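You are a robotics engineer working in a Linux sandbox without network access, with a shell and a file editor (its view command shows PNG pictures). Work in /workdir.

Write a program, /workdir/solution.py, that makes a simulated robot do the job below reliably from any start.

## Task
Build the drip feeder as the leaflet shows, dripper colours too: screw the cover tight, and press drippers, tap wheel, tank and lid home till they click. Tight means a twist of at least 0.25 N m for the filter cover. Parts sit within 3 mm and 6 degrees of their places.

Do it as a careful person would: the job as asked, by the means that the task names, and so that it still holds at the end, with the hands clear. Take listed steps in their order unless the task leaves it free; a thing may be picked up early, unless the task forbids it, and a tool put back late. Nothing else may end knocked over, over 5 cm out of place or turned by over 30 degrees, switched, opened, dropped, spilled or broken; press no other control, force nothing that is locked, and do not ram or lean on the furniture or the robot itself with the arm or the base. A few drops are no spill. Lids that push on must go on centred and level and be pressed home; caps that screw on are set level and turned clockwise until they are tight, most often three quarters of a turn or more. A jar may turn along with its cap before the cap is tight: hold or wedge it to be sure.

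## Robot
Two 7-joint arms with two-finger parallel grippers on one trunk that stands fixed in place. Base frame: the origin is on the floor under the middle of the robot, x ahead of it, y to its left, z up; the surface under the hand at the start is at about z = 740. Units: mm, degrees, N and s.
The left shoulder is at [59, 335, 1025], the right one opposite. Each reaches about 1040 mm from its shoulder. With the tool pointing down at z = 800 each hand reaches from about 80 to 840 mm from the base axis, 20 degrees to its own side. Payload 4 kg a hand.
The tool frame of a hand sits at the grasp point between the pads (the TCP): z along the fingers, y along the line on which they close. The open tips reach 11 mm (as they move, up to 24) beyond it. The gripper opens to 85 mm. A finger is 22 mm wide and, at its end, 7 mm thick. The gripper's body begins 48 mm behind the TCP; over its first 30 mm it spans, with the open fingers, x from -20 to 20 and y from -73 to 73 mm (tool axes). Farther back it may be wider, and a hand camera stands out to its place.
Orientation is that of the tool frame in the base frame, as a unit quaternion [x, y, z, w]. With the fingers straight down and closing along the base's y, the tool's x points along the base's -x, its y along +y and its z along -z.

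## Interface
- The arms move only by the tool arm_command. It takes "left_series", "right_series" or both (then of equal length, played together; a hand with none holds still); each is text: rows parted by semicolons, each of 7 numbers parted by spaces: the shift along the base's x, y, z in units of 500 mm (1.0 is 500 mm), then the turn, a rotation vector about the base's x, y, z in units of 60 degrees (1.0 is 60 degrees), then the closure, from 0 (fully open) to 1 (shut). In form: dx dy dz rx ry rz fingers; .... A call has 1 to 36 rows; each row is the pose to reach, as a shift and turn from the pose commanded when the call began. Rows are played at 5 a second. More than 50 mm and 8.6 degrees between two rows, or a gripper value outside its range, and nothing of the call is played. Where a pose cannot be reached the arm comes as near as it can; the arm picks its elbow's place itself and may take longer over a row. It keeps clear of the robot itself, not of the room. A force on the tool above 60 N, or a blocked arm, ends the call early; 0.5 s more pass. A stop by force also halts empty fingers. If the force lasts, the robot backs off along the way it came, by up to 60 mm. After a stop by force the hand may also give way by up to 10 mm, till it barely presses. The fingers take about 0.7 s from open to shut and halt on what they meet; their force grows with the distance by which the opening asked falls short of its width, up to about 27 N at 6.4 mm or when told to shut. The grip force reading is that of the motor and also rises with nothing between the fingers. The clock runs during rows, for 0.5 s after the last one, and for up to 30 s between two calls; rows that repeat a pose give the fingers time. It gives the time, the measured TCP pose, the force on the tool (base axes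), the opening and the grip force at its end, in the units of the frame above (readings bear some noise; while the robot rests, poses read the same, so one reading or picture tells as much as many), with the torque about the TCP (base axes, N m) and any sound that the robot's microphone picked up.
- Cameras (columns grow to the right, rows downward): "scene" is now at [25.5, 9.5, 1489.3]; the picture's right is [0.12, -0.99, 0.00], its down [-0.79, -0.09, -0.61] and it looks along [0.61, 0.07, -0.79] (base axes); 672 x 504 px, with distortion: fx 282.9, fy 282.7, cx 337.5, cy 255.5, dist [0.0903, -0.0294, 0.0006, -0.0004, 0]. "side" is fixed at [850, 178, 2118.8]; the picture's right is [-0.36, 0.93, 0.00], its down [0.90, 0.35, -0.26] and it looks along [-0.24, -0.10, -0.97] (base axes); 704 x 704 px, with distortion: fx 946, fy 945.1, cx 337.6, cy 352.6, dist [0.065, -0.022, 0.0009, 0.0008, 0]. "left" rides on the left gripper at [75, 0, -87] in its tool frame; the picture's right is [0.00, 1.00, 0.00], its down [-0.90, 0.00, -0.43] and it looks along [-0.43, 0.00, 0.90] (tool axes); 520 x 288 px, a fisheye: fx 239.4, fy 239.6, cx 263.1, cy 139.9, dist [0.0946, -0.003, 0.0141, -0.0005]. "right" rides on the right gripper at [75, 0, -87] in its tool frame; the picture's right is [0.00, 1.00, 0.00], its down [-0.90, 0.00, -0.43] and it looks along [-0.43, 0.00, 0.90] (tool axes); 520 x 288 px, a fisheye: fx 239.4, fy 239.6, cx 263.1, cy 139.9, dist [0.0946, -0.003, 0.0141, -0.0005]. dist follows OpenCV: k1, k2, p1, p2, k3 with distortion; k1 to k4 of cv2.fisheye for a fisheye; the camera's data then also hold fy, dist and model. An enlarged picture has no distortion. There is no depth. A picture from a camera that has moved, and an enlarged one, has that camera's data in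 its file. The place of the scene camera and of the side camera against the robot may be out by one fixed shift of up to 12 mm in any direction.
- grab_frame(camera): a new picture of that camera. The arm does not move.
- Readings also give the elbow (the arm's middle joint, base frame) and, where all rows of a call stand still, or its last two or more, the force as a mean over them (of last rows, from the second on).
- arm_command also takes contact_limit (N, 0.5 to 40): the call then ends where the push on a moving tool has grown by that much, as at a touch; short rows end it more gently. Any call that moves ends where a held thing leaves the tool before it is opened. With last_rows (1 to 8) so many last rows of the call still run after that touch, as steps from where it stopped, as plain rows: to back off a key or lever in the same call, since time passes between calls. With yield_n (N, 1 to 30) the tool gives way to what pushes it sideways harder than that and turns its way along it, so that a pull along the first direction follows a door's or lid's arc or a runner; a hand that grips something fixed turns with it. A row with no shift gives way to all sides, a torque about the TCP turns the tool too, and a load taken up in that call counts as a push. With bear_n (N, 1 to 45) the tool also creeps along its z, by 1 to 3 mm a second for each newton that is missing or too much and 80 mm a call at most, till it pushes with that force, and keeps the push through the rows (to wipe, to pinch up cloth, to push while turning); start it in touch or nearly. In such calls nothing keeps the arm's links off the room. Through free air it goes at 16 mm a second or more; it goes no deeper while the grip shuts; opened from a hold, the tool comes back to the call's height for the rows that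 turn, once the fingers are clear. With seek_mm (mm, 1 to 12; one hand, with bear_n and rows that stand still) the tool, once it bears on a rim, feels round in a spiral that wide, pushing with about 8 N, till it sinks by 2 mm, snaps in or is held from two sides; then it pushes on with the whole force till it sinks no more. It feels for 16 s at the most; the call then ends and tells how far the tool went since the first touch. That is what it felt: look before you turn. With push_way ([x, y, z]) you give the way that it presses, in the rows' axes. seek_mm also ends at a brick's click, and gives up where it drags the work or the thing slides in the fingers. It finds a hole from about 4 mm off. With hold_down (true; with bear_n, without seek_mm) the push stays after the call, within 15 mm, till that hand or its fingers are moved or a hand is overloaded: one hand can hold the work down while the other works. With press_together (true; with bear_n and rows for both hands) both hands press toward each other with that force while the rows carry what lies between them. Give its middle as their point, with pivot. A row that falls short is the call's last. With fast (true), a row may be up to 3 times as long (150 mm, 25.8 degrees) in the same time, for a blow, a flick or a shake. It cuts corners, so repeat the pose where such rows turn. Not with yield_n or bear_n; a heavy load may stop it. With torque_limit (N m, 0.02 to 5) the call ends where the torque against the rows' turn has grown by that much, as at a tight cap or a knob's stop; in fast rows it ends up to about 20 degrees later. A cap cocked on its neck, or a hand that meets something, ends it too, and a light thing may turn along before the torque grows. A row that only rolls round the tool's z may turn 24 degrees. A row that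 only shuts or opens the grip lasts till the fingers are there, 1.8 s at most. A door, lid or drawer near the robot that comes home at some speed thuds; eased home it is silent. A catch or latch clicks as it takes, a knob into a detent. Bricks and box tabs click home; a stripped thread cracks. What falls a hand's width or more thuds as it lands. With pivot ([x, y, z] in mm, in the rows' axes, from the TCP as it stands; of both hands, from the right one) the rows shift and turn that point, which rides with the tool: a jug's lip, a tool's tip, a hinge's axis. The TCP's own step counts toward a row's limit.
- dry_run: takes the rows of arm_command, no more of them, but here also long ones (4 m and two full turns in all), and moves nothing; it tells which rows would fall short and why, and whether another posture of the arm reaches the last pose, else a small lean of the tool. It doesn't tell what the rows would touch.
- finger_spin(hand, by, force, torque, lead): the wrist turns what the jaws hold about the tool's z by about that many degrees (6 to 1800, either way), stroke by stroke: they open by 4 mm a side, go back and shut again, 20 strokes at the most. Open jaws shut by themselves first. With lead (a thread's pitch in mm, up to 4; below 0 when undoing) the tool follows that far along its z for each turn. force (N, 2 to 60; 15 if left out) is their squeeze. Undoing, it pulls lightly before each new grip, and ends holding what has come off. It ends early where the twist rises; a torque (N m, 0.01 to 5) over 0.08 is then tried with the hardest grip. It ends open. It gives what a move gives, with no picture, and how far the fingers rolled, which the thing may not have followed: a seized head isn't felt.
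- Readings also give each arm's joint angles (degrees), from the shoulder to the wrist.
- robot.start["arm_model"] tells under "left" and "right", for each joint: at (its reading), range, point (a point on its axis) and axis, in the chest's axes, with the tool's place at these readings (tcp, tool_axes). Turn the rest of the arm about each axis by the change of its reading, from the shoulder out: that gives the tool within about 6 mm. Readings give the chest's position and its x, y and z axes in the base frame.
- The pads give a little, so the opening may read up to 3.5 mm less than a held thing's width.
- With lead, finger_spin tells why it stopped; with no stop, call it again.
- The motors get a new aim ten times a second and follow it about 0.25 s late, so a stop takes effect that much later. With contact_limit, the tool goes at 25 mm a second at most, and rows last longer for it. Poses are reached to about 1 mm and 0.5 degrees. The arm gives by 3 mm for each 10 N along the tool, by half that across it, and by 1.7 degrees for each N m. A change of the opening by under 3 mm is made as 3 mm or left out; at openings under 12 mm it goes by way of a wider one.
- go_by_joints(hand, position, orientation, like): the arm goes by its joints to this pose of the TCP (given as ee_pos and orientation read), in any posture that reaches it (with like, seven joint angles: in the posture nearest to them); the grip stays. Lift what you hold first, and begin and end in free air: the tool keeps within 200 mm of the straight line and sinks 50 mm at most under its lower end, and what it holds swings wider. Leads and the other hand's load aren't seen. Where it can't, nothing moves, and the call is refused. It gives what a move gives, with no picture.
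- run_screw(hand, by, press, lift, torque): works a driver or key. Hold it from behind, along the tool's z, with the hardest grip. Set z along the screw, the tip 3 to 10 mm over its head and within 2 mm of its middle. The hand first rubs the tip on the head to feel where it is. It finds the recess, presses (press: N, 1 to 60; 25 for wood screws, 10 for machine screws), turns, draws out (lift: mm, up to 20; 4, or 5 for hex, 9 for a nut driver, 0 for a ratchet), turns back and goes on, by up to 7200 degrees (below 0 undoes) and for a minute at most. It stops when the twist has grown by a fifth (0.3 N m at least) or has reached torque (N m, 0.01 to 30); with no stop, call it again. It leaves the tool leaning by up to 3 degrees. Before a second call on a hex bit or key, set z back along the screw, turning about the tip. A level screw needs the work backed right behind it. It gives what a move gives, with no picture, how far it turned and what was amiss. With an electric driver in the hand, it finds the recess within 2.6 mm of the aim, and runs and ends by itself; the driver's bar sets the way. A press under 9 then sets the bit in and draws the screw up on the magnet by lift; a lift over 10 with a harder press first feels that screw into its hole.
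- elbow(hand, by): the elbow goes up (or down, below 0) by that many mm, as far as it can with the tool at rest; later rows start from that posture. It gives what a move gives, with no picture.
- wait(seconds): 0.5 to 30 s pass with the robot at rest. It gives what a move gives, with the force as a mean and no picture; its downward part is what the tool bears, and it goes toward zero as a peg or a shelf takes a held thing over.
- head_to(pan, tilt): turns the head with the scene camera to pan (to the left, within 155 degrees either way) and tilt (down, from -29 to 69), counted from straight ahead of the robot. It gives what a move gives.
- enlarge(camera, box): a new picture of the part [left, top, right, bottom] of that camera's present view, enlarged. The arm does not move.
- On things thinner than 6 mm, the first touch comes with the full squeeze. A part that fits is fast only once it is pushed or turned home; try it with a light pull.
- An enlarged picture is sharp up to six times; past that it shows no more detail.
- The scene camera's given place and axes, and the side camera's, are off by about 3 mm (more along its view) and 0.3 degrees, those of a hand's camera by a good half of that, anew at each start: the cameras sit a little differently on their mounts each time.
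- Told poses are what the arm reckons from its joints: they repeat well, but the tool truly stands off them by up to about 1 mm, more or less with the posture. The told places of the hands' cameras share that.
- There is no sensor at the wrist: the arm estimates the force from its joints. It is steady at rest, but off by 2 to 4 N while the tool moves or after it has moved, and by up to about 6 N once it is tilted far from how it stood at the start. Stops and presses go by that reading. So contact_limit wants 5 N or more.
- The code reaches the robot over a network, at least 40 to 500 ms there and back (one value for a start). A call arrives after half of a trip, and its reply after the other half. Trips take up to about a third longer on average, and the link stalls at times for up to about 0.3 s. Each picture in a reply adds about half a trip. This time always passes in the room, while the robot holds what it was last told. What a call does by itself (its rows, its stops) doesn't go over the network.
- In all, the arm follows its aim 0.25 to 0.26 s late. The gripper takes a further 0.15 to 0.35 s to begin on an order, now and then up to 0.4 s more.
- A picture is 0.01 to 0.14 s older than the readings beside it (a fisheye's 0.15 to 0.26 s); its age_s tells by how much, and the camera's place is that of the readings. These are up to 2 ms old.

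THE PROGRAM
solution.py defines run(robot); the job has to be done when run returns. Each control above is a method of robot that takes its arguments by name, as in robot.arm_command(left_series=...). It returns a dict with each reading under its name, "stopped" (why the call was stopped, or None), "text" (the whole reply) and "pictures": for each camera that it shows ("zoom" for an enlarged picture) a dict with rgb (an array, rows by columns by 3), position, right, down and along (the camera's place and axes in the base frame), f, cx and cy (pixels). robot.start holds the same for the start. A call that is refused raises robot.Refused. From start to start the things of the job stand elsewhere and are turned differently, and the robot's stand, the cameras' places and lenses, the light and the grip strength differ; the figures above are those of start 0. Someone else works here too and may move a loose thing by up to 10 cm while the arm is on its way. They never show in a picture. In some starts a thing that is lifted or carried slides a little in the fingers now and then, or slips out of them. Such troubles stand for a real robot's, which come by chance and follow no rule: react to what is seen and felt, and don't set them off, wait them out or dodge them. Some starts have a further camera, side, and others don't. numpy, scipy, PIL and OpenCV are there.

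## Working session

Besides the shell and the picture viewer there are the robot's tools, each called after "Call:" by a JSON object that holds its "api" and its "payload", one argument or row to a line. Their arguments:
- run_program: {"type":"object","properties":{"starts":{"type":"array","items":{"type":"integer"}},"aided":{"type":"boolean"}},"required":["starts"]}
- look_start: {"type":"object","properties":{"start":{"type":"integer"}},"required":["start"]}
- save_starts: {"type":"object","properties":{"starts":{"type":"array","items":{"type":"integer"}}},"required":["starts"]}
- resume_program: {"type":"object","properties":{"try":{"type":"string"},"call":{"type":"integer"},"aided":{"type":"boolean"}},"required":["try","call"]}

Start 0 reads:
time: 0.0
left_ee_pos: [503.9, 202.5, 1010.9]
left_orientation: [0.0, 1.0, 0.0, 0.0]
left_wrist_force: [0.0, 0.0, 0.0]
left_torque: [0.0, 0.0, 0.0]
left_opening: 85.2
left_grasp_force: 0.1
left_joint angles: [-15.8, 31.5, -52.4, 83.3, 25.1, 77.4, 142.1]
left_elbow: [265.1, 395.9, 1386.0]
right_ee_pos: [499.5, -213.5, 1005.4]
right_orientation: [0.0, 1.0, 0.0, 0.001]
right_wrist_force: [0.0, 0.0, 0.0]
right_torque: [0.0, 0.0, 0.0]
right_opening: 85.2
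right_grasp_force: 0.1
right_joint angles: [-19.4, 32.0, -55.9, 85.5, 26.8, 76.6, 141.3]
right_elbow: [264.1, -410.0, 1384.0]
chest position: [-0.1, -0.1, 1024.9]
chest axes: [[1.0, 0.0004, 0.0], [-0.0004, 1.0, 0.0], [0.0, 0.0, 1.0]]
head pan, tilt: [6.7, 52.3]
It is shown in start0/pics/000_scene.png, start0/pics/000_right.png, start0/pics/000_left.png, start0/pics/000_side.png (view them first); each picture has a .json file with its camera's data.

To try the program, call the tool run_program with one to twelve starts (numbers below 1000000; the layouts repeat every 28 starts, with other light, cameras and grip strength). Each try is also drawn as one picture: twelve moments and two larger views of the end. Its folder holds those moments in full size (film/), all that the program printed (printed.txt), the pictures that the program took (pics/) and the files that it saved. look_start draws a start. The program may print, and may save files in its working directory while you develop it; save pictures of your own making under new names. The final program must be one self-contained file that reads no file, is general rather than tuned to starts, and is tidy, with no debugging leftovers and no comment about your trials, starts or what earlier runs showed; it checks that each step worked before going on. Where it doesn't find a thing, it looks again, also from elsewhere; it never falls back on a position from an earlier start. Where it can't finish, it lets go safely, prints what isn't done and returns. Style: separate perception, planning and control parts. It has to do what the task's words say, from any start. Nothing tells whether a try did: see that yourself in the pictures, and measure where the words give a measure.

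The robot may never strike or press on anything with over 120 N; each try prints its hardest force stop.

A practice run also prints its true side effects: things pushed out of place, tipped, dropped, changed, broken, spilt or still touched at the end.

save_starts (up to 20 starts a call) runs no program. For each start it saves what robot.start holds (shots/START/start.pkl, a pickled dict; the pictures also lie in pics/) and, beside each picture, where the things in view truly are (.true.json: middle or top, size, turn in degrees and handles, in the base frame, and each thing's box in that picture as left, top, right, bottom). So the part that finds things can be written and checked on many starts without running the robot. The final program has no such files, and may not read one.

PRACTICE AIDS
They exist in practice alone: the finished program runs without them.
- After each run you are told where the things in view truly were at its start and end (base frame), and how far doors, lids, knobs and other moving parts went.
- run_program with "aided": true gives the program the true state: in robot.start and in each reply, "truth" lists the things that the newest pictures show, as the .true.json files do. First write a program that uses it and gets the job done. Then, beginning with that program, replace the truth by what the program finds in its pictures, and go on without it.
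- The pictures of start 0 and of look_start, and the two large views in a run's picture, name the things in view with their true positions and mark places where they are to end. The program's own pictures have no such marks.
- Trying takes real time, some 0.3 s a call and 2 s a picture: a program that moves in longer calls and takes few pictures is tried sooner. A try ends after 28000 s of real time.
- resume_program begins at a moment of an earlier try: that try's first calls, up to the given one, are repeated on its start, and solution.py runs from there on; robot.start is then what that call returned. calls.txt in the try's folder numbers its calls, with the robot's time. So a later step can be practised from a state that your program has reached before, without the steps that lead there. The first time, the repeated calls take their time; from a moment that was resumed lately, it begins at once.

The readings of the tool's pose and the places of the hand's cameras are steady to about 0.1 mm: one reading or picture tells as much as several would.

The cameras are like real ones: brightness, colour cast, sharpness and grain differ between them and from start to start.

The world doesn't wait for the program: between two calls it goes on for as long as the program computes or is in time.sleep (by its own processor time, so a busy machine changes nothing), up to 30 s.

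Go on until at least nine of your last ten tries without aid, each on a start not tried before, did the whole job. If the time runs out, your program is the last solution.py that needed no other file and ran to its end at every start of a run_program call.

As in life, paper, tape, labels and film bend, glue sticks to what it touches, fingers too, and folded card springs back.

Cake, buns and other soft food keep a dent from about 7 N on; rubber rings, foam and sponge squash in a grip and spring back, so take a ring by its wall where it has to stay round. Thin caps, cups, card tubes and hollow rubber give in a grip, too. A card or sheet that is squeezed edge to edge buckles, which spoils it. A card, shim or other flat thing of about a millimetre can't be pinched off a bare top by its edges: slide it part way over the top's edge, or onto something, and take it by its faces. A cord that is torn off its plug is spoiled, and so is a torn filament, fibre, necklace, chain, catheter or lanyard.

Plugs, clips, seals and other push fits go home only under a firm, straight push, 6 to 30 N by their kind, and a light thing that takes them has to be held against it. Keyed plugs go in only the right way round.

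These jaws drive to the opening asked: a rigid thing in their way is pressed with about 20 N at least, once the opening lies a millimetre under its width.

```bash
cd /workdir; ls -laR . | head -100; nproc; free -g; python3 -c "import cv2, numpy, scipy; print(cv2.__version__, numpy.__version__, scipy.__version__)"
```

```text
.:
total 16
drwxr-xr-x  4 agent agent 4096 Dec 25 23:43 .
drwxr-xr-x 22 root  root  4096 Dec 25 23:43 ..
drwxr-xr-x  2 agent agent 4096 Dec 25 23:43 pics
drwxr-xr-x  3 agent agent 4096 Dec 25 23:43 start0

./pics:
total 8
drwxr-xr-x 2 agent agent 4096 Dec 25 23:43 .
drwxr-xr-x 4 agent agent 4096 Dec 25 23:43 ..

./start0:
total 12
drwxr-xr-x 3 agent agent 4096 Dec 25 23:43 .
drwxr-xr-x 4 agent agent 4096 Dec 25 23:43 ..
drwxr-xr-x 2 agent agent 4096 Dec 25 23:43 pics

./start0/pics:
total 1540
drwxr-xr-x 2 agent agent   4096 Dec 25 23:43 .
drwxr-xr-x 3 agent agent   4096 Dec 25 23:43 ..
-rw-r--r-- 1 agent agent    271 Jan  1  1970 000_left.json
-rw-r--r-- 1 agent agent 200095 Jan  1  1970 000_left.png
-rw-r--r-- 1 agent agent    271 Jan  1  1970 000_right.json
-rw-r--r-- 1 agent agent 203186 Jan  1  1970 000_right.png
-rw-r--r-- 1 agent agent    272 Jan  1  1970 000_scene.json
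-rw-r--r-- 1 agent agent 424398 Jan  1  1970 000_scene.png
-rw-r--r-- 1 agent agent    272 Jan  1  1970 000_side.json
-rw-r--r-- 1 agent agent 720018 Jan  1  1970 000_side.png
2
               total        used        free      shared  buff/cache   available
Mem:               3           0           3           0           0           3
Swap:              0           0           0
4.12.0 2.3.5 1.16.1
```

View /workdir/start0/pics/000_scene.png

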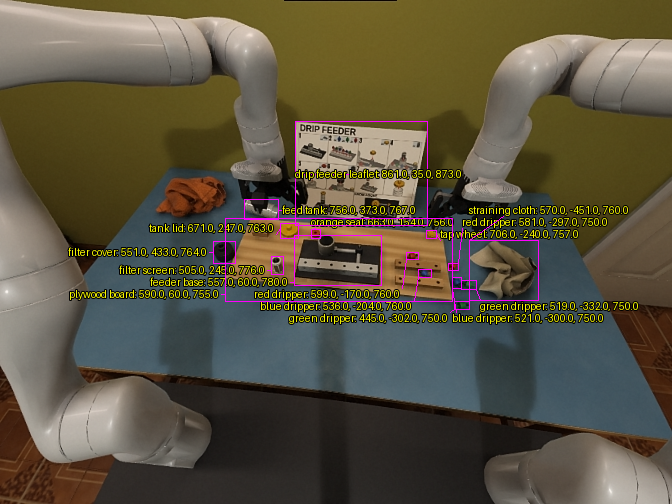

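View /workdir/start0/pics/000_side.png

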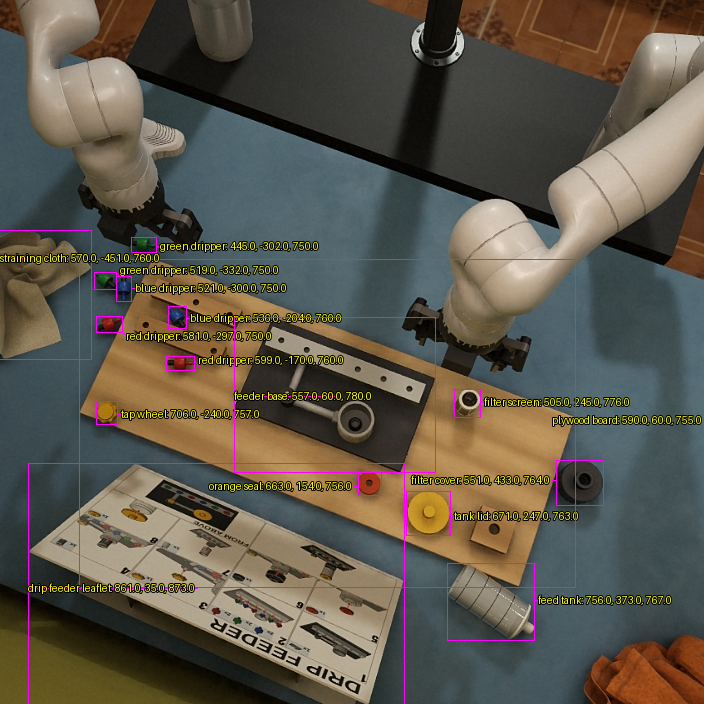

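View /workdir/start0/pics/000_left.png

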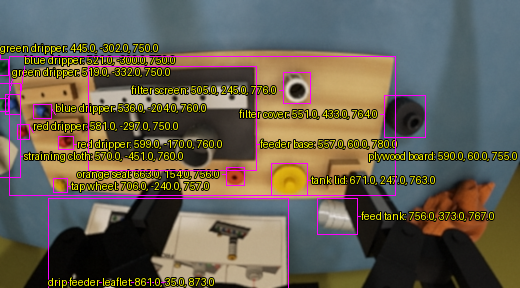

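View /workdir/start0/pics/000_right.png

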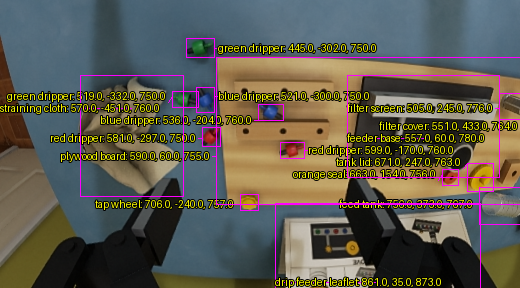

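Call:
{"api": "save_starts", "payload": {
  "starts": [0,1,2,3,4,5,6,7,8,9,10,11,12,13,14,15,16,17,18,19]
}}

```text
shots/0: start.pkl, pics/000_scene.true.json, pics/000_right.true.json, pics/000_left.true.json, pics/000_side.true.json
shots/1: start.pkl, pics/000_scene.true.json, pics/000_right.true.json, pics/000_left.true.json, pics/000_side.true.json
shots/2: start.pkl, pics/000_scene.true.json, pics/000_right.true.json, pics/000_left.true.json, pics/000_side.true.json
shots/3: start.pkl, pics/000_scene.true.json, pics/000_right.true.json, pics/000_left.true.json, pics/000_side.true.json
shots/4: start.pkl, pics/000_scene.true.json, pics/000_right.true.json, pics/000_left.true.json, pics/000_side.true.json
shots/5: start.pkl, pics/000_scene.true.json, pics/000_right.true.json, pics/000_left.true.json, pics/000_side.true.json
shots/6: start.pkl, pics/000_scene.true.json, pics/000_right.true.json, pics/000_left.true.json, pics/000_side.true.json
shots/7: start.pkl, pics/000_scene.true.json, pics/000_right.true.json, pics/000_left.true.json, pics/000_side.true.json
shots/8: start.pkl, pics/000_scene.true.json, pics/000_right.true.json, pics/000_left.true.json, pics/000_side.true.json
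shots/9: start.pkl, pics/000_scene.true.json, pics/000_right.true.json, pics/000_left.true.json, pics/000_side.true.json
shots/10: start.pkl, pics/000_scene.true.json, pics/000_right.true.json, pics/000_left.true.json, pics/000_side.true.json
shots/11: start.pkl, pics/000_scene.true.json, pics/000_right.true.json, pics/000_left.true.json, pics/000_side.true.json
shots/12: start.pkl, pics/000_scene.true.json, pics/000_right.true.json, pics/000_left.true.json, pics/000_side.true.json
shots/13: start.pkl, pics/000_scene.true.json, pics/000_right.true.json, pics/000_left.true.json, pics/000_side.true.json
shots/14: start.pkl, pics/000_scene.true.json, pics/000_right.true.json, pics/000_left.true.json, pics/000_side.true.json
shots/15: start.pkl, pics/000_scene.true.json, pics/000_right.true.json, pics/000_left.true.json, pics/000_side.true.json
shots/16: start.pkl, pics/000_scene.true.json, pics/000_right.true.json, pics/000_left.true.json, pics/000_side.true.json
shots/17: start.pkl, pics/000_scene.true.json, pics/000_right.true.json, pics/000_left.true.json, pics/000_side.true.json
shots/18: start.pkl, pics/000_scene.true.json, pics/000_right.true.json, pics/000_left.true.json, pics/000_side.true.json
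shots/19: start.pkl, pics/000_scene.true.json, pics/000_right.true.json, pics/000_left.true.json, pics/000_side.true.json
```

```bash
cd /workdir; cat start0/pics/*.json; ls shots shots/0 shots/0/pics; cat shots/0/pics/000_scene.true.json
```

```text
{"position": [429.2, 202.1, 1097.5], "right": [-0.0013, 1.0, -0.0011], "down": [0.9034, 0.0017, 0.4288], "along": [0.4288, -0.0005, -0.9034], "f": 239.4, "cx": 263.1, "cy": 139.9, "fy": 239.6, "dist": [0.0946, -0.003, 0.0141, -0.0005], "model": "fisheye", "age_s": 0.224}{"position": [424.6, -213.4, 1092.8], "right": [-0.0007, 1.0, -0.0001], "down": [0.9029, 0.0006, 0.4298], "along": [0.4298, 0.0003, -0.9029], "f": 239.4, "cx": 263.1, "cy": 139.9, "fy": 239.6, "dist": [0.0946, -0.003, 0.0141, -0.0005], "model": "fisheye", "age_s": 0.219}{"position": [25.5, 9.5, 1489.3], "right": [0.1169, -0.9931, 0.0], "down": [-0.7863, -0.0926, -0.6109], "along": [0.6067, 0.0714, -0.7917], "f": 282.9, "cx": 337.5, "cy": 255.5, "fy": 282.7, "dist": [0.0903, -0.0294, 0.0006, -0.0004, 0], "model": "radial", "age_s": 0.044}{"position": [850.0, 178.0, 2118.8], "right": [-0.3648, 0.9311, 0.0], "down": [0.8989, 0.3521, -0.2608], "along": [-0.2428, -0.0951, -0.9654], "f": 946.0, "cx": 337.6, "cy": 352.6, "fy": 945.1, "dist": [0.065, -0.022, 0.0009, 0.0008, 0], "model": "radial", "age_s": 0.077}shots:
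0
1
10
11
12
13
14
15
16
17
18
19
2
3
4
5
6
7
8
9

shots/0:
pics
start.pkl

shots/0/pics:
000_left.json
000_left.png
000_left.true.json
000_right.json
000_right.png
000_right.true.json
000_scene.json
000_scene.png
000_scene.true.json
000_side.json
000_side.png
000_side.true.json
{"time_s": 0.0, "things": [{"name": "filter screen", "centre": [505.0, 245.0, 776.0], "size": [30.0, 30.0, 52.0], "yaw": -90.0, "tilt": 0, "foot_top_z": [750.0, 802.0], "box": [271, 256, 283, 274]}, {"name": "orange seal", "centre": [663.0, 154.0, 756.0], "size": [32.0, 32.0, 13.0], "yaw": -94.0, "tilt": 0, "foot_top_z": [750.0, 763.0], "box": [311, 229, 320, 238]}, {"name": "filter cover", "centre": [551.0, 433.0, 764.0], "size": [59.0, 59.0, 49.0], "yaw": -61.0, "tilt": 0, "foot_top_z": [740.0, 789.0], "box": [213, 241, 235, 263]}, {"name": "feed tank", "centre": [756.0, 373.0, 767.0], "size": [54.0, 54.0, 119.0], "yaw": 77.0, "tilt": 90, "foot_top_z": [740.0, 794.0], "box": [244, 199, 278, 219]}, {"name": "tank lid", "centre": [671.0, 247.0, 763.0], "size": [60.0, 60.0, 26.0], "yaw": 83.0, "tilt": 0, "foot_top_z": [750.0, 776.0], "box": [280, 223, 298, 238]}, {"name": "tap wheel", "centre": [706.0, -240.0, 757.0], "size": [32.0, 32.0, 14.0], "yaw": -21.0, "tilt": 0, "foot_top_z": [750.0, 764.0], "box": [426, 230, 436, 238]}, {"name": "red dripper", "centre": [599.0, -170.0, 760.0], "size": [21.0, 21.0, 39.0], "yaw": 17.0, "tilt": 90, "foot_top_z": [750.0, 771.0], "box": [406, 252, 418, 259]}, {"name": "green dripper", "centre": [519.0, -332.0, 750.0], "size": [21.0, 21.0, 39.0], "yaw": 75.0, "tilt": 90, "foot_top_z": [740.0, 761.0], "box": [461, 280, 476, 289]}, {"name": "blue dripper", "centre": [536.0, -204.0, 760.0], "size": [21.0, 21.0, 39.0], "yaw": -28.0, "tilt": 90, "foot_top_z": [750.0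, 771.0], "box": [418, 269, 431, 277]}, {"name": "red dripper", "centre": [581.0, -297.0, 750.0], "size": [21.0, 21.0, 39.0], "yaw": -133.0, "tilt": 90, "foot_top_z": [737.0, 763.0], "box": [448, 263, 458, 270]}, {"name": "blue dripper", "centre": [521.0, -300.0, 750.0], "size": [21.0, 21.0, 39.0], "yaw": -66.0, "tilt": 90, "foot_top_z": [737.0, 763.0], "box": [452, 277, 461, 288]}, {"name": "green dripper", "centre": [445.0, -302.0, 750.0], "size": [21.0, 21.0, 39.0], "yaw": -76.0, "tilt": 90, "foot_top_z": [740.0, 761.0], "box": [454, 301, 469, 309]}, {"name": "feeder base", "centre": [557.0, 60.0, 780.0], "size": [260.0, 150.0, 60.0], "yaw": -90.0, "tilt": 0, "foot_top_z": [750.0, 810.0], "box": [294, 235, 381, 285]}, {"name": "plywood board", "centre": [590.0, 60.0, 755.0], "size": [680.0, 260.0, 30.0], "yaw": -90.0, "tilt": 0, "foot_top_z": [740.0, 770.0], "box": [225, 218, 452, 301]}, {"name": "straining cloth", "centre": [570.0, -451.0, 760.0], "corners": [[507.0, -363.0, 743.0], [521.0, -495.0, 741.0], [670.0, -508.0, 741.0], [628.0, -355.0, 741.0]], "top_z": 808.0, "own_corners": [[536.0, -395.0, 741.0], [521.0, -495.0, 741.0], [592.0, -530.0, 741.0], [628.0, -355.0, 741.0]], "lies_open": 0.29, "box": [469, 240, 538, 300]}, {"name": "drip feeder leaflet", "centre": [861.0, 35.0, 873.0], "size": [420.0, 193.0, 265.0], "yaw": -92.0, "tilt": 0, "foot_top_z": [740.0, 1005.0], "box": [295, 121, 427, 225]}]}
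```

Call:
{"api": "save_starts", "payload": {
  "starts": [20,21,22,23,24,25,26,27]
}}

```text
shots/20: start.pkl, pics/000_scene.true.json, pics/000_right.true.json, pics/000_left.true.json, pics/000_side.true.json
shots/21: start.pkl, pics/000_scene.true.json, pics/000_right.true.json, pics/000_left.true.json, pics/000_side.true.json
shots/22: start.pkl, pics/000_scene.true.json, pics/000_right.true.json, pics/000_left.true.json, pics/000_side.true.json
shots/23: start.pkl, pics/000_scene.true.json, pics/000_right.true.json, pics/000_left.true.json, pics/000_side.true.json
shots/24: start.pkl, pics/000_scene.true.json, pics/000_right.true.json, pics/000_left.true.json, pics/000_side.true.json
shots/25: start.pkl, pics/000_scene.true.json, pics/000_right.true.json, pics/000_left.true.json, pics/000_side.true.json
shots/26: start.pkl, pics/000_scene.true.json, pics/000_right.true.json, pics/000_left.true.json, pics/000_side.true.json
shots/27: start.pkl, pics/000_scene.true.json, pics/000_right.true.json, pics/000_left.true.json, pics/000_side.true.json
```

```bash
cd /workdir; python3 -c "
import pickle
s=pickle.load(open('shots/0/start.pkl','rb'))
for k,v in s.items():
    if k=='pictures':
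        for c,p in v.items(): print(c,{a:(b if a!='rgb' else b.shape) for a,b in p.items()})
    else: print(k,repr(v))
"
```

```text
stopped None
text 'time: 0.0\nleft_ee_pos: [503.9, 202.5, 1010.9]\nleft_orientation: [0.0, 1.0, 0.0, 0.0]\nleft_wrist_force: [0.0, 0.0, 0.0]\nleft_torque: [0.0, 0.0, 0.0]\nleft_opening: 85.2\nleft_grasp_force: 0.1\nleft_joint angles: [-15.8, 31.5, -52.4, 83.3, 25.1, 77.4, 142.1]\nleft_elbow: [265.1, 395.9, 1386.0]\nright_ee_pos: [499.5, -213.5, 1005.4]\nright_orientation: [0.0, 1.0, 0.0, 0.001]\nright_wrist_force: [0.0, 0.0, 0.0]\nright_torque: [0.0, 0.0, 0.0]\nright_opening: 85.2\nright_grasp_force: 0.1\nright_joint angles: [-19.4, 32.0, -55.9, 85.5, 26.8, 76.6, 141.3]\nright_elbow: [264.1, -410.0, 1384.0]\nchest position: [-0.1, -0.1, 1024.9]\nchest axes: [[1.0, 0.0004, 0.0], [-0.0004, 1.0, 0.0], [0.0, 0.0, 1.0]]\nhead pan, tilt: [6.7, 52.3]'
time 0.0
left_ee_pos [503.9, 202.5, 1010.9]
left_orientation [0.0, 1.0, 0.0, 0.0]
left_wrist_force [0.0, 0.0, 0.0]
left_torque [0.0, 0.0, 0.0]
left_opening 85.2
left_grasp_force 0.1
left_joint angles [-15.8, 31.5, -52.4, 83.3, 25.1, 77.4, 142.1]
left_elbow [265.1, 395.9, 1386.0]
right_ee_pos [499.5, -213.5, 1005.4]
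right_orientation [0.0, 1.0, 0.0, 0.001]
right_wrist_force [0.0, 0.0, 0.0]
right_torque [0.0, 0.0, 0.0]
right_opening 85.2
right_grasp_force 0.1
right_joint angles [-19.4, 32.0, -55.9, 85.5, 26.8, 76.6, 141.3]
right_elbow [264.1, -410.0, 1384.0]
chest position [-0.1, -0.1, 1024.9]
chest axes [[1.0, 0.0004, 0.0], [-0.0004, 1.0, 0.0], [0.0, 0.0, 1.0]]
head pan, tilt [6.7, 52.3]
scene {'position': array([  25.5,    9.5, 1489.3]), 'right': array([ 0.1169, -0.9931,  0.    ]), 'down': array([-0.7863, -0.0926, -0.6109]), 'along': array([ 0.6067,  0.0714, -0.7917]), 'f': 282.9, 'cx': 337.5, 'cy': 255.5, 'fy': 282.7, 'dist': array([ 0.0903, -0.0294,  0.0006, -0.0004,  0.    ]), 'model': 'radial', 'age_s': 0.044, 'rgb': (504, 672, 3)}
right {'position': array([ 424.6, -213.4, 1092.8]), 'right': array([-7.e-04,  1.e+00, -1.e-04]), 'down': array([9.029e-01, 6.000e-04, 4.298e-01]), 'along': array([ 4.298e-01,  3.000e-04, -9.029e-01]), 'f': 239.4, 'cx': 263.1, 'cy': 139.9, 'fy': 239.6, 'dist': array([ 0.0946, -0.003 ,  0.0141, -0.0005]), 'model': 'fisheye', 'age_s': 0.219, 'rgb': (288, 520, 3)}
left {'position': array([ 429.2,  202.1, 1097.5]), 'right': array([-0.0013,  1.    , -0.0011]), 'down': array([0.9034, 0.0017, 0.4288]), 'along': array([ 4.288e-01, -5.000e-04, -9.034e-01]), 'f': 239.4, 'cx': 263.1, 'cy': 139.9, 'fy': 239.6, 'dist': array([ 0.0946, -0.003 ,  0.0141, -0.0005]), 'model': 'fisheye', 'age_s': 0.224, 'rgb': (288, 520, 3)}
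side {'position': array([ 850. ,  178. , 2118.8]), 'right': array([-0.3648,  0.9311,  0.    ]), 'down': array([ 0.8989,  0.3521, -0.2608]), 'along': array([-0.2428, -0.0951, -0.9654]), 'f': 946.0, 'cx': 337.6, 'cy': 352.6, 'fy': 945.1, 'dist': array([ 0.065 , -0.022 ,  0.0009,  0.0008,  0.    ]), 'model': 'radial', 'age_s': 0.077, 'rgb': (704, 704, 3)}
arm_model {'left': {'at': [-15.78, 31.51, -52.35, 83.3, 25.07, 77.41, 142.1], 'range': [[-175.0, 175.0], [-126.0, 126.0], [-175.0, 175.0], [2.0, 145.0], [-175.0, 175.0], [-117.0, 117.0], [-175.0, 175.0]], 'point': [[60.0, 330.0, -128.4], [58.5, 335.2, 0.0], [162.6, 371.2, 179.4], [265.3, 396.2, 361.4], [422.8, 266.3, 318.7], [504.3, 202.7, 295.6], [504.2, 202.4, 128.2]], 'axis': [[0.0, 0.0, -1.0], [-0.2719, 0.9623, 0.0], [0.5029, 0.1421, 0.8526], [0.4835, 0.7713, -0.4138], [0.7702, -0.5995, -0.2175], [0.6142, 0.7892, -0.0002], [0.0002, -0.0004, -1.0]], 'slides': [False, False, False, False, False, False, False], 'tcp': [504.2, 202.4, -13.9], 'tool_axes': [[-1.0, -0.0001, -0.0002], [-0.0001, 1.0, -0.0004], [0.0002, -0.0004, -1.0]]}, 'right': {'at': [-19.35, 32.02, -55.88, 85.5, 26.82, 76.63, 141.34], 'range': [[-175.0, 175.0], [-126.0, 126.0], [-175.0, 175.0], [2.0, 145.0], [-175.0, 175.0], [-117.0, 117.0], [-175.0, 175.0]], 'point': [[60.0, -330.0, -128.4], [58.2, -335.1, 0.0], [161.4, -378.0, 178.4], [263.6, -410.2, 359.5], [418.9, -278.6, 314.4], [499.3, -214.1, 290.0], [499.4, -213.8, 122.6]], 'axis': [[0.0, 0.0, 1.0], [0.3314, 0.9435, 0.0], [-0.5003, 0.1757, -0.8479], [-0.4764, 0.7618, 0.439], [-0.76, -0.6078, 0.23], [-0.6246, 0.7809, -0.0002], [-0.0011, -0.0006, 1.0]], 'slides': [False, False, False, False, False, False, False], 'tcp': [499.5, -213.8, -19.5], 'tool_axes': [[-1.0, 0.0001, -0.0011], [0.0001, 1.0, 0.0006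], [0.0011, 0.0006, -1.0]]}}
```

```bash
cd /workdir; mkdir -p tmp; cat > tmp/t1.py <<'E'
import json,glob
for s in range(28):
    th={}
    L=json.load(open(f'shots/{s}/pics/000_side.true.json'))['things']
    L2=json.load(open(f'shots/{s}/pics/000_scene.true.json'))['things']
    names={(t['name'],tuple(t['centre'])) for t in L}
    for t in L2:
        if (t['name'],tuple(t['centre'])) not in names: L.append(t)
    print('--',s)
    print('; '.join(f"{t['name'].replace(' dripper','').replace('filter ','')} {[int(x) for x in t['centre']]} y{t.get('yaw',0):.0f} t{t.get('tilt',0)}" for t in L))
E
python3 tmp/t1.py
```

```text
-- 0
screen [505, 245, 776] y-90 t0; orange seal [663, 154, 756] y-94 t0; cover [551, 433, 764] y-61 t0; feed tank [756, 373, 767] y77 t90; tank lid [671, 247, 763] y83 t0; tap wheel [706, -240, 757] y-21 t0; red [599, -170, 760] y17 t90; green [519, -332, 750] y75 t90; blue [536, -204, 760] y-28 t90; red [581, -297, 750] y-133 t90; blue [521, -300, 750] y-66 t90; green [445, -302, 750] y-76 t90; feeder base [557, 60, 780] y-90 t0; plywood board [590, 60, 755] y-90 t0; straining cloth [570, -451, 760] y0 t0; drip feeder leaflet [861, 35, 873] y-92 t0
-- 1
screen [493, 378, 766] y-133 t0; orange seal [627, 195, 756] y130 t0; cover [536, 308, 774] y14 t0; feed tank [658, 410, 767] y176 t90; tank lid [682, -118, 763] y-177 t0; tap wheel [615, -255, 757] y41 t0; red [444, -54, 750] y-125 t90; green [546, -145, 760] y84 t90; blue [445, -116, 751] y114 t101; red [567, -354, 750] y-16 t90; blue [504, -351, 750] y-141 t90; green [486, -388, 750] y4 t90; feeder base [557, 10, 780] y-90 t0; plywood board [590, 10, 755] y-90 t0
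-- 2
screen [422, -71, 766] y-159 t0; orange seal [595, 159, 756] y41 t0; cover [485, 315, 771] y-108 t15; feed tank [605, 327, 774] y84 t97; tank lid [715, 76, 763] y-79 t0; tap wheel [617, -371, 757] y116 t0; red [453, -422, 750] y-151 t90; green [537, -275, 760] y-36 t90; blue [409, -174, 750] y117 t90; red [510, -197, 760] y133 t90; blue [440, -115, 750] y106 t90; green [568, -412, 750] y-65 t90; feeder base [557, -40, 780] y-90 t0; plywood board [590, -40, 755] y-90 t0; straining cloth [570, -551, 760] y0 t0; drip feeder leaflet [860, -40, 873] y-90 t0
-- 3
screen [505, 145, 776] y-90 t0; orange seal [613, 166, 756] y-5 t0; cover [506, 246, 774] y-176 t0; feed tank [564, 261, 777] y175 t90; tank lid [702, 166, 763] y-101 t0; tap wheel [726, -346, 753] y-158 t50; red [524, -403, 750] y-99 t90; green [419, -93, 750] y-60 t90; blue [420, -163, 750] y-63 t90; red [537, -346, 760] y-33 t90; blue [442, -416, 750] y53 t90; green [535, -237, 760] y-38 t90; feeder base [557, -40, 780] y-90 t0; plywood board [590, -40, 755] y-90 t0
-- 4
screen [532, 273, 776] y18 t0; orange seal [611, 174, 756] y-10 t0; cover [506, 361, 772] y123 t18; feed tank [710, 239, 777] y-70 t91; tank lid [698, 117, 763] y159 t0; tap wheel [672, -309, 757] y26 t0; red [501, -356, 750] y64 t90; green [505, -180, 773] y-90 t0; blue [590, -350, 750] y30 t90; red [438, -115, 750] y110 t90; blue [531, -238, 760] y150 t90; green [536, -289, 760] y-14 t90; straining cloth [570, -501, 760] y0 t0; feeder base [557, 10, 780] y-90 t0; plywood board [590, 10, 755] y-90 t0; drip feeder leaflet [860, 10, 873] y-90 t0
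-- 5
screen [484, 232, 754] y-89 t90; orange seal [661, 106, 756] y-77 t0; cover [590, 190, 774] y-90 t0; feed tank [827, 193, 767] y95 t90; tank lid [725, 85, 763] y-90 t0; tap wheel [686, -397, 757] y-123 t0; red [649, -356, 760] y-1 t90; green [478, -138, 750] y-33 t90; blue [490, -210, 750] y-21 t90; red [586, -325, 760] y-26 t90; blue [537, -481, 750] y-145 t90; green [592, -410, 760] y78 t90; feeder base [607, -90, 780] y-90 t0; plywood board [640, -90, 755] y-90 t0; straining cloth [620, -601, 760] y0 t0
-- 6
screen [441, 285, 766] y175 t0; orange seal [596, 189, 756] y-177 t0; cover [559, 388, 764] y124 t0; feed tank [765, 413, 767] y-151 t90; tank lid [699, 202, 763] y-114 t0; tap wheel [634, -289, 757] y88 t0; red [438, -362, 750] y-162 t90; green [516, -147, 760] y96 t90; blue [571, -138, 761] y113 t90; red [534, -424, 750] y-118 t90; blue [416, -72, 750] y11 t90; green [595, -299, 760] y-37 t90; feeder base [557, 10, 780] y-90 t0; plywood board [590, 10, 755] y-90 t0
-- 7
screen [555, 95, 776] y-90 t0; orange seal [761, -115, 756] y65 t0; cover [554, 278, 770] y131 t11; feed tank [751, 85, 777] y-78 t90; tank lid [763, 31, 763] y-72 t0; tap wheel [776, -318, 754] y-97 t51; red [491, -139, 750] y77 t90; green [584, -475, 750] y165 t90; blue [639, -478, 750] y30 t90; red [457, -175, 750] y6 t90; blue [586, -308, 760] y-26 t90; green [509, -466, 750] y176 t90; feeder base [607, -90, 780] y-90 t0; plywood board [640, -90, 755] y-90 t0
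-- 8
screen [501, 369, 766] y-170 t0; orange seal [610, 226, 756] y-179 t0; cover [492, 298, 774] y171 t0; feed tank [678, 171, 777] y-101 t90; tank lid [685, 118, 763] y66 t0; tap wheel [666, -278, 757] y-134 t0; red [540, -248, 760] y-3 t90; green [481, -357, 750] y114 t90; blue [538, -170, 760] y25 t90; red [537, -376, 750] y11 t90; blue [538, -290, 760] y-34 t90; green [576, -401, 750] y83 t90; feeder base [557, 10, 780] y-90 t0; plywood board [590, 10, 755] y-90 t0; straining cloth [570, -501, 760] y0 t0; drip feeder leaflet [863, -17, 873] y-89 t0
-- 9
screen [474, 301, 776] y60 t0; orange seal [706, 229, 756] y178 t0; cover [558, 329, 774] y54 t0; feed tank [671, 410, 767] y-2 t90; tank lid [706, -18, 763] y130 t0; tap wheel [640, -306, 757] y-114 t0; red [343, -45, 751] y-14 t90; green [428, -124, 750] y3 t90; blue [548, -153, 760] y-6 t90; red [621, -371, 751] y149 t90; blue [599, -290, 760] y-42 t90; green [503, -354, 750] y3 t90; feeder base [557, 10, 780] y-90 t0; plywood board [590, 10, 755] y-90 t0; straining cloth [570, -501, 760] y0 t0; drip feeder leaflet [860, 10, 873] y-90 t0
-- 10
screen [505, 95, 776] y-90 t0; orange seal [705, -137, 756] y47 t0; cover [499, 281, 769] y128 t10; feed tank [748, 212, 771] y72 t84; tank lid [701, 84, 763] y84 t0; tap wheel [719, -347, 757] y-50 t0; red [417, -175, 750] y2 t90; green [525, -251, 760] y73 t90; blue [565, -280, 773] y-90 t0; red [434, -215, 750] y91 t90; blue [597, -386, 760] y-18 t90; green [580, -450, 750] y120 t90; feeder base [557, -90, 780] y-90 t0; plywood board [590, -90, 755] y-90 t0; straining cloth [570, -601, 760] y0 t0
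-- 11
screen [443, 308, 766] y-123 t0; orange seal [681, 63, 756] y-135 t0; cover [540, 290, 774] y-90 t0; feed tank [603, 336, 777] y152 t91; tank lid [709, 149, 763] y-118 t0; tap wheel [675, -289, 757] y19 t0; red [571, -364, 750] y-130 t90; green [499, -356, 750] y112 t90; blue [439, -35, 750] y-106 t90; red [557, -149, 760] y140 t90; blue [442, -82, 750] y82 t90; green [572, -317, 760] y66 t90; feeder base [557, 10, 780] y-90 t0; plywood board [590, 10, 755] y-90 t0
-- 12
screen [521, 41, 766] y84 t0; orange seal [781, 50, 756] y139 t0; cover [631, 378, 774] y-177 t0; feed tank [895, 309, 767] y-84 t90; tank lid [698, 252, 763] y67 t0; tap wheel [726, -234, 757] y-127 t0; red [515, -34, 750] y46 t90; green [539, -309, 750] y102 t90; blue [665, -130, 773] y-90 t0; red [624, -103, 760] y13 t90; blue [639, -149, 760] y-28 t90; green [663, -295, 751] y-151 t101; straining cloth [670, -451, 760] y0 t0; feeder base [657, 60, 780] y-90 t0; plywood board [690, 60, 755] y-90 t0
-- 13
screen [505, 195, 776] y-90 t0; orange seal [676, 78, 756] y156 t0; cover [498, 282, 774] y172 t0; feed tank [651, 348, 777] y-112 t91; tank lid [697, 210, 763] y55 t0; tap wheel [620, -255, 757] y52 t0; red [536, -321, 760] y82 t90; green [536, -238, 760] y10 t90; blue [539, -284, 760] y-8 t90; red [513, -363, 750] y-16 t90; blue [415, -130, 750] y-101 t90; green [580, -359, 750] y-141 t90; feeder base [557, 10, 780] y-90 t0; plywood board [590, 10, 755] y-90 t0; straining cloth [570, -501, 760] y0 t0; drip feeder leaflet [863, 3, 873] y-90 t0
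-- 14
screen [613, 227, 776] y149 t0; orange seal [781, 41, 749] y97 t15; cover [503, 343, 770] y86 t13; feed tank [852, 270, 767] y171 t90; tank lid [741, 142, 763] y-145 t0; tap wheel [687, -293, 757] y-85 t0; red [470, -34, 750] y157 t90; green [463, -81, 750] y174 t90; blue [581, -172, 760] y-19 t90; red [546, -351, 750] y156 t90; blue [604, -341, 751] y-74 t102; green [584, -251, 760] y-31 t90; feeder base [607, 10, 780] y-90 t0; plywood board [640, 10, 755] y-90 t0
-- 15
screen [552, 235, 776] y82 t0; orange seal [580, 95, 756] y-90 t0; cover [432, 204, 769] y-88 t11; feed tank [797, 222, 767] y-37 t90; tank lid [675, 85, 763] y-90 t0; tap wheel [728, -342, 752] y-56 t42; red [535, -306, 760] y7 t90; green [408, -194, 750] y-100 t90; blue [568, -460, 750] y-45 t90; red [413, -152, 750] y-83 t90; blue [497, -480, 750] y-140 t90; green [572, -252, 760] y93 t90; feeder base [557, -90, 780] y-90 t0; plywood board [590, -90, 755] y-90 t0
-- 16
screen [505, 295, 776] y-90 t0; orange seal [727, 35, 752] y65 t44; cover [435, 400, 770] y175 t12; feed tank [696, 482, 772] y44 t83; tank lid [707, 127, 763] y-109 t0; tap wheel [710, -127, 757] y73 t0; red [532, -280, 750] y-65 t90; green [600, -175, 760] y-32 t90; blue [565, -80, 773] y-90 t0; red [537, -196, 760] y-28 t90; blue [579, -220, 760] y115 t90; green [470, -260, 750] y115 t90; feeder base [557, 110, 780] y-90 t0; plywood board [590, 110, 755] y-90 t0; drip feeder leaflet [860, 110, 873] y-90 t0
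-- 17
screen [505, 245, 776] y-90 t0; orange seal [673, 57, 756] y22 t0; cover [540, 412, 772] y96 t17; feed tank [644, 426, 774] y100 t97; tank lid [699, 252, 763] y-150 t0; tap wheel [714, -257, 757] y-49 t0; red [538, -167, 760] y-35 t90; green [438, -308, 750] y36 t90; blue [551, -327, 750] y-84 t90; red [515, -305, 750] y155 t90; blue [427, -13, 750] y-123 t90; green [561, -266, 760] y64 t90; feeder base [557, 60, 780] y-90 t0; plywood board [590, 60, 755] y-90 t0; straining cloth [570, -451, 760] y0 t0; drip feeder leaflet [859, 21, 873] y-89 t0
-- 18
screen [516, 334, 776] y-103 t0; orange seal [715, -34, 756] y161 t0; cover [430, 291, 769] y166 t11; feed tank [651, 509, 767] y-98 t90; tank lid [710, 47, 763] y-166 t0; tap wheel [654, -329, 757] y16 t0; red [565, -235, 773] y-90 t0; green [489, -384, 750] y-93 t90; blue [435, -54, 750] y-115 t90; red [533, -366, 750] y-32 t90; blue [562, -323, 760] y107 t90; green [539, -195, 760] y-25 t90; feeder base [557, 10, 780] y-90 t0; plywood board [590, 10, 755] y-90 t0
-- 19
screen [555, 245, 776] y-90 t0; orange seal [739, 79, 756] y-40 t0; cover [519, 374, 774] y77 t0; feed tank [808, 359, 767] y-8 t90; tank lid [738, 197, 763] y54 t0; tap wheel [753, -205, 757] y174 t0; red [479, -62, 750] y-97 t90; green [637, -302, 750] y-119 t90; blue [581, -235, 760] y-166 t90; red [588, -314, 750] y-54 t90; blue [572, -99, 760] y84 t90; green [508, -312, 750] y-4 t90; feeder base [607, 60, 780] y-90 t0; plywood board [640, 60, 755] y-90 t0
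-- 20
screen [531, 265, 776] y92 t0; orange seal [696, -22, 756] y-124 t0; cover [497, 345, 774] y119 t0; feed tank [757, 303, 773] y60 t96; tank lid [687, 117, 763] y126 t0; tap wheel [673, -211, 757] y-121 t0; red [446, -120, 750] y-66 t90; green [442, -354, 750] y130 t90; blue [555, -316, 760] y35 t90; red [527, -148, 760] y147 t90; blue [505, -235, 773] y-90 t0; green [511, -379, 750] y-124 t90; feeder base [557, 10, 780] y-90 t0; plywood board [590, 10, 755] y-90 t0; straining cloth [570, -501, 760] y0 t0
-- 21
screen [472, 320, 754] y88 t90; orange seal [776, -71, 753] y27 t54; cover [581, 387, 764] y109 t0; feed tank [604, 283, 777] y90 t90; tank lid [756, 230, 763] y90 t0; tap wheel [670, -308, 757] y179 t0; red [613, -326, 760] y-66 t90; green [587, -215, 760] y-30 t90; blue [562, -143, 760] y70 t90; red [594, -384, 750] y146 t90; blue [569, -346, 750] y-58 t90; green [490, -73, 750] y69 t90; straining cloth [620, -501, 760] y0 t0; feeder base [607, 10, 780] y-90 t0; plywood board [640, 10, 755] y-90 t0
-- 22
screen [505, 195, 776] y-90 t0; orange seal [700, 217, 756] y-97 t0; cover [436, 321, 770] y23 t12; feed tank [791, 418, 767] y-119 t90; tank lid [689, 120, 763] y46 t0; tap wheel [641, -326, 757] y79 t0; red [429, -39, 750] y12 t90; green [525, -151, 760] y99 t90; blue [426, -98, 750] y-1 t90; red [575, -357, 750] y106 t90; blue [540, -253, 760] y-10 t90; green [595, -248, 760] y11 t90; feeder base [557, 10, 780] y-90 t0; plywood board [590, 10, 755] y-90 t0
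-- 23
screen [477, 45, 766] y103 t0; orange seal [701, 268, 756] y-107 t0; cover [614, 386, 774] y-165 t0; feed tank [806, 504, 767] y-120 t90; tank lid [735, 179, 763] y96 t0; tap wheel [660, -174, 757] y127 t0; red [528, -315, 750] y-4 t90; green [490, -17, 750] y33 t90; blue [487, -62, 750] y177 t90; red [598, -299, 750] y-166 t90; blue [588, -169, 760] y-36 t90; green [588, -262, 760] y5 t90; feeder base [607, 60, 780] y-90 t0; plywood board [640, 60, 755] y-90 t0; straining cloth [620, -451, 760] y0 t0; drip feeder leaflet [906, 55, 873] y-90 t0
-- 24
screen [641, 245, 776] y-129 t0; orange seal [798, 66, 756] y-165 t0; cover [566, 270, 774] y31 t0; feed tank [752, 458, 767] y-93 t90; tank lid [798, -26, 763] y148 t0; tap wheel [816, -277, 757] y128 t0; red [696, -331, 760] y-22 t90; green [540, -142, 750] y65 t90; blue [626, -207, 760] y0 t90; red [670, -409, 750] y-140 t90; blue [634, -325, 760] y20 t90; green [615, -416, 750] y-117 t90; feeder base [657, -40, 780] y-90 t0; plywood board [690, -40, 755] y-90 t0
-- 25
screen [467, 285, 776] y90 t0; orange seal [731, -18, 750] y168 t26; cover [541, 337, 764] y-75 t0; feed tank [738, 291, 774] y-46 t79; tank lid [693, 59, 763] y93 t0; tap wheel [664, -321, 757] y-62 t0; red [533, -427, 750] y-152 t90; green [540, -228, 760] y3 t90; blue [398, -106, 750] y20 t90; red [429, -150, 750] y-107 t90; blue [523, -365, 760] y139 t90; green [581, -402, 750] y-31 t90; feeder base [557, -40, 780] y-90 t0; plywood board [590, -40, 755] y-90 t0; drip feeder leaflet [860, -40, 873] y-90 t0; straining cloth [570, -551, 760] y0 t0
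-- 26
screen [524, 318, 766] y-16 t0; orange seal [692, 54, 756] y-163 t0; cover [565, 231, 774] y-2 t0; feed tank [651, 359, 767] y7 t90; tank lid [705, 145, 763] y-90 t0; tap wheel [666, -339, 757] y140 t0; red [527, -197, 760] y96 t90; green [424, -85, 750] y175 t90; blue [457, -414, 750] y1 t90; red [533, -317, 760] y139 t90; blue [526, -408, 750] y9 t90; green [539, -240, 760] y-15 t90; feeder base [557, -40, 780] y-90 t0; plywood board [590, -40, 755] y-90 t0; straining cloth [570, -551, 760] y0 t0
-- 27
screen [529, 390, 754] y1 t90; orange seal [691, -1, 756] y-136 t0; cover [431, 313, 769] y113 t11; feed tank [655, 515, 767] y-96 t90; tank lid [688, 177, 763] y-59 t0; tap wheel [666, -304, 757] y164 t0; red [469, -367, 750] y-67 t90; green [438, -88, 750] y98 t90; blue [495, -155, 760] y107 t90; red [583, -344, 750] y147 t90; blue [505, -289, 773] y136 t0; green [548, -355, 750] y9 t90; feeder base [557, 10, 780] y-90 t0; plywood board [590, 10, 755] y-90 t0; drip feeder leaflet [848, 42, 873] y-90 t0
```

```bash
cd /workdir; cat > solution.py <<'E'
import numpy as np
from PIL import Image
def run(robot):
    r=robot.enlarge(camera='scene',box=[290,115,435,230])
    print(r['text']); print({k:(v if k!='rgb' else v.shape) for k,v in r['pictures']['zoom'].items()})
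    r=robot.enlarge(camera='scene',box=[292,118,364,180])
    r=robot.enlarge(camera='scene',box=[360,118,432,180])
    r=robot.enlarge(camera='scene',box=[292,165,364,227])
    r=robot.enlarge(camera='scene',box=[360,165,432,227])
    r=robot.enlarge(camera='scene',box=[285,225,395,295])
    r=robot.enlarge(camera='scene',box=[385,225,485,315])
    r=robot.enlarge(camera='scene',box=[205,195,305,290])
    r=robot.enlarge(camera='side',box=[230,310,440,480])
    print({k:(v if k!='rgb' else v.shape) for k,v in r['pictures']['zoom'].items()})
    r=robot.enlarge(camera='side',box=[80,230,240,390])
    r=robot.enlarge(camera='side',box=[400,380,620,650])
    r=robot.enlarge(camera='left',box=[80,30,280,200])
    print({k:(v if k!='rgb' else v.shape) for k,v in r['pictures']['zoom'].items()})
    r=robot.enlarge(camera='right',box=[170,30,350,200])
    print(r['text'])
E
```

```text
(no output)
```

Call:
{"api": "run_program", "payload": {
  "starts": [0]
}}

```text
start 0: the program ran to its end; ended at 3 s after 13 calls; force stops 0; side effects: none; picture: runs/003_start0/film.png
truly, at the start (base frame, mm): filter screen middle [505.0, 245.0, 776.0], turned -90.0 degrees; orange seal middle [663.0, 154.0, 756.0], turned -94.0 degrees; filter cover middle [551.0, 433.0, 764.0], turned -61.0 degrees; feed tank middle [756.0, 373.0, 767.0], turned 77.0 degrees; tank lid middle [671.0, 247.0, 763.0], turned 83.0 degrees; tap wheel middle [706.0, -240.0, 757.0], turned -21.0 degrees; red dripper middle [599.0, -170.0, 760.0], turned 17.0 degrees; green dripper middle [519.0, -332.0, 750.0], turned 75.0 degrees; blue dripper middle [536.0, -204.0, 760.0], turned -28.0 degrees; red dripper middle [581.0, -297.0, 750.0], turned -133.0 degrees; blue dripper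 middle [521.0, -300.0, 750.0], turned -66.0 degrees; green dripper middle [445.0, -302.0, 750.0], turned -76.0 degrees; feeder base middle [557.0, 60.0, 780.0], turned -90.0 degrees; plywood board middle [590.0, 60.0, 755.0], turned -90.0 degrees; straining cloth middle [570.0, -451.0, 760.0], its own corners [[536.0, -395.0, 741.0], [521.0, -495.0, 741.0], [592.0, -530.0, 741.0], [628.0, -355.0, 741.0]], 29% lying open; drip feeder leaflet middle [861.0, 35.0, 873.0], turned -92.0 degrees
truly, at the end (base frame, mm): filter screen middle [505.0, 245.0, 776.0], turned -90.0 degrees; orange seal middle [663.0, 154.0, 756.0], turned -94.0 degrees; filter cover middle [551.0, 433.0, 764.0], turned -61.0 degrees; feed tank middle [756.0, 373.0, 767.0], turned 77.0 degrees; tank lid middle [671.0, 247.0, 763.0], turned 83.0 degrees; tap wheel middle [706.0, -240.0, 757.0], turned -21.0 degrees; red dripper middle [599.0, -170.0, 760.0], turned 17.0 degrees; green dripper middle [519.0, -332.0, 750.0], turned 75.0 degrees; blue dripper middle [536.0, -204.0, 760.0], turned -28.0 degrees; red dripper middle [581.0, -297.0, 750.0], turned -133.0 degrees; blue dripper middle [521.0, -300.0, 750.0], turned -66.0 degrees; green dripper middle [445.0, -302.0, 750.0], turned -76.0 degrees; feeder base middle [557.0, 60.0, 780.0], turned -90.0 degrees; plywood board middle [590.0, 60.0, 755.0], turned -90.0 degrees; straining cloth middle [570.0, -451.0, 760.0], its own corners [[536.0, -395.0, 741.0], [521.0, -495.0, 741.0], [592.0, -530.0, 741.0], [628.0, -355.0, 741.0]], 29% lying open; drip feeder leaflet middle [861.0, 35.0, 873.0], turned -92.0 degrees
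4.49 times; it has an f, cx and cy of its own
{'position': array([  25.6,    9.5, 1489.3]), 'right': array([ 0.1165, -0.9932,  0.    ]), 'down': array([-0.7864, -0.0922, -0.6108]), 'along': array([ 0.6067,  0.0712, -0.7917]), 'f': 1269.8, 'cx': 225.7, 'cy': 618.9, 'age_s': 0.055, 'rgb': (506, 672, 3)}
{'position': array([ 850. ,  178. , 2118.8]), 'right': array([-0.3648,  0.9311,  0.    ]), 'down': array([ 0.8989,  0.3521, -0.2608]), 'along': array([-0.2428, -0.0951, -0.9654]), 'f': 3173.5, 'cx': 360.8, 'cy': 210.0, 'age_s': 0.114, 'rgb': (704, 704, 3)}
{'position': array([ 429.3,  201.9, 1097.5]), 'right': array([-0.0014,  1.    , -0.0012]), 'down': array([0.9034, 0.0017, 0.4289]), 'along': array([ 4.289e-01, -5.000e-04, -9.034e-01]), 'f': 509.7, 'cx': 481.9, 'cy': 328.6, 'age_s': 0.226, 'rgb': (520, 520, 3)}
2.64 times; it has an f, cx and cy of its own
```

```bash
cd /workdir; ls -R runs/003_start0; cat runs/003_start0/calls.txt; cat runs/003_start0/printed.txt
```

```text
runs/003_start0:
calls.txt
film
film.png
pics
printed.txt
solution.py

runs/003_start0/film:
00_0s.png
01_0s.png
02_0s.png
03_0s.png
04_0s.png
05_0s.png
06_3s.png
07_3s.png
08_3s.png
09_3s.png
10_3s.png
11_3s.png

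runs/003_start0/pics:
000_left.json
000_left.png
000_right.json
000_right.png
000_scene.json
000_scene.png
000_side.json
000_side.png
001_zoom.json
001_zoom.png
002_zoom.json
002_zoom.png
003_zoom.json
003_zoom.png
004_zoom.json
004_zoom.png
005_zoom.json
005_zoom.png
006_zoom.json
006_zoom.png
007_zoom.json
007_zoom.png
008_zoom.json
008_zoom.png
009_zoom.json
009_zoom.png
010_zoom.json
010_zoom.png
011_zoom.json
011_zoom.png
012_zoom.json
012_zoom.png
013_zoom.json
013_zoom.png
1 0.1 s enlarge
2 0.4 s enlarge
3 0.6 s enlarge
4 0.8 s enlarge
5 1.0 s enlarge
6 1.3 s enlarge
7 1.6 s enlarge
8 1.8 s enlarge
9 2.0 s enlarge
10 2.3 s enlarge
11 2.5 s enlarge
12 2.8 s enlarge
13 3.1 s enlarge
4.49 times; it has an f, cx and cy of its own
{'position': array([  25.6,    9.5, 1489.3]), 'right': array([ 0.1165, -0.9932,  0.    ]), 'down': array([-0.7864, -0.0922, -0.6108]), 'along': array([ 0.6067,  0.0712, -0.7917]), 'f': 1269.8, 'cx': 225.7, 'cy': 618.9, 'age_s': 0.055, 'rgb': (506, 672, 3)}
{'position': array([ 850. ,  178. , 2118.8]), 'right': array([-0.3648,  0.9311,  0.    ]), 'down': array([ 0.8989,  0.3521, -0.2608]), 'along': array([-0.2428, -0.0951, -0.9654]), 'f': 3173.5, 'cx': 360.8, 'cy': 210.0, 'age_s': 0.114, 'rgb': (704, 704, 3)}
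{'position': array([ 429.3,  201.9, 1097.5]), 'right': array([-0.0014,  1.    , -0.0012]), 'down': array([0.9034, 0.0017, 0.4289]), 'along': array([ 4.289e-01, -5.000e-04, -9.034e-01]), 'f': 509.7, 'cx': 481.9, 'cy': 328.6, 'age_s': 0.226, 'rgb': (520, 520, 3)}
2.64 times; it has an f, cx and cy of its own
```

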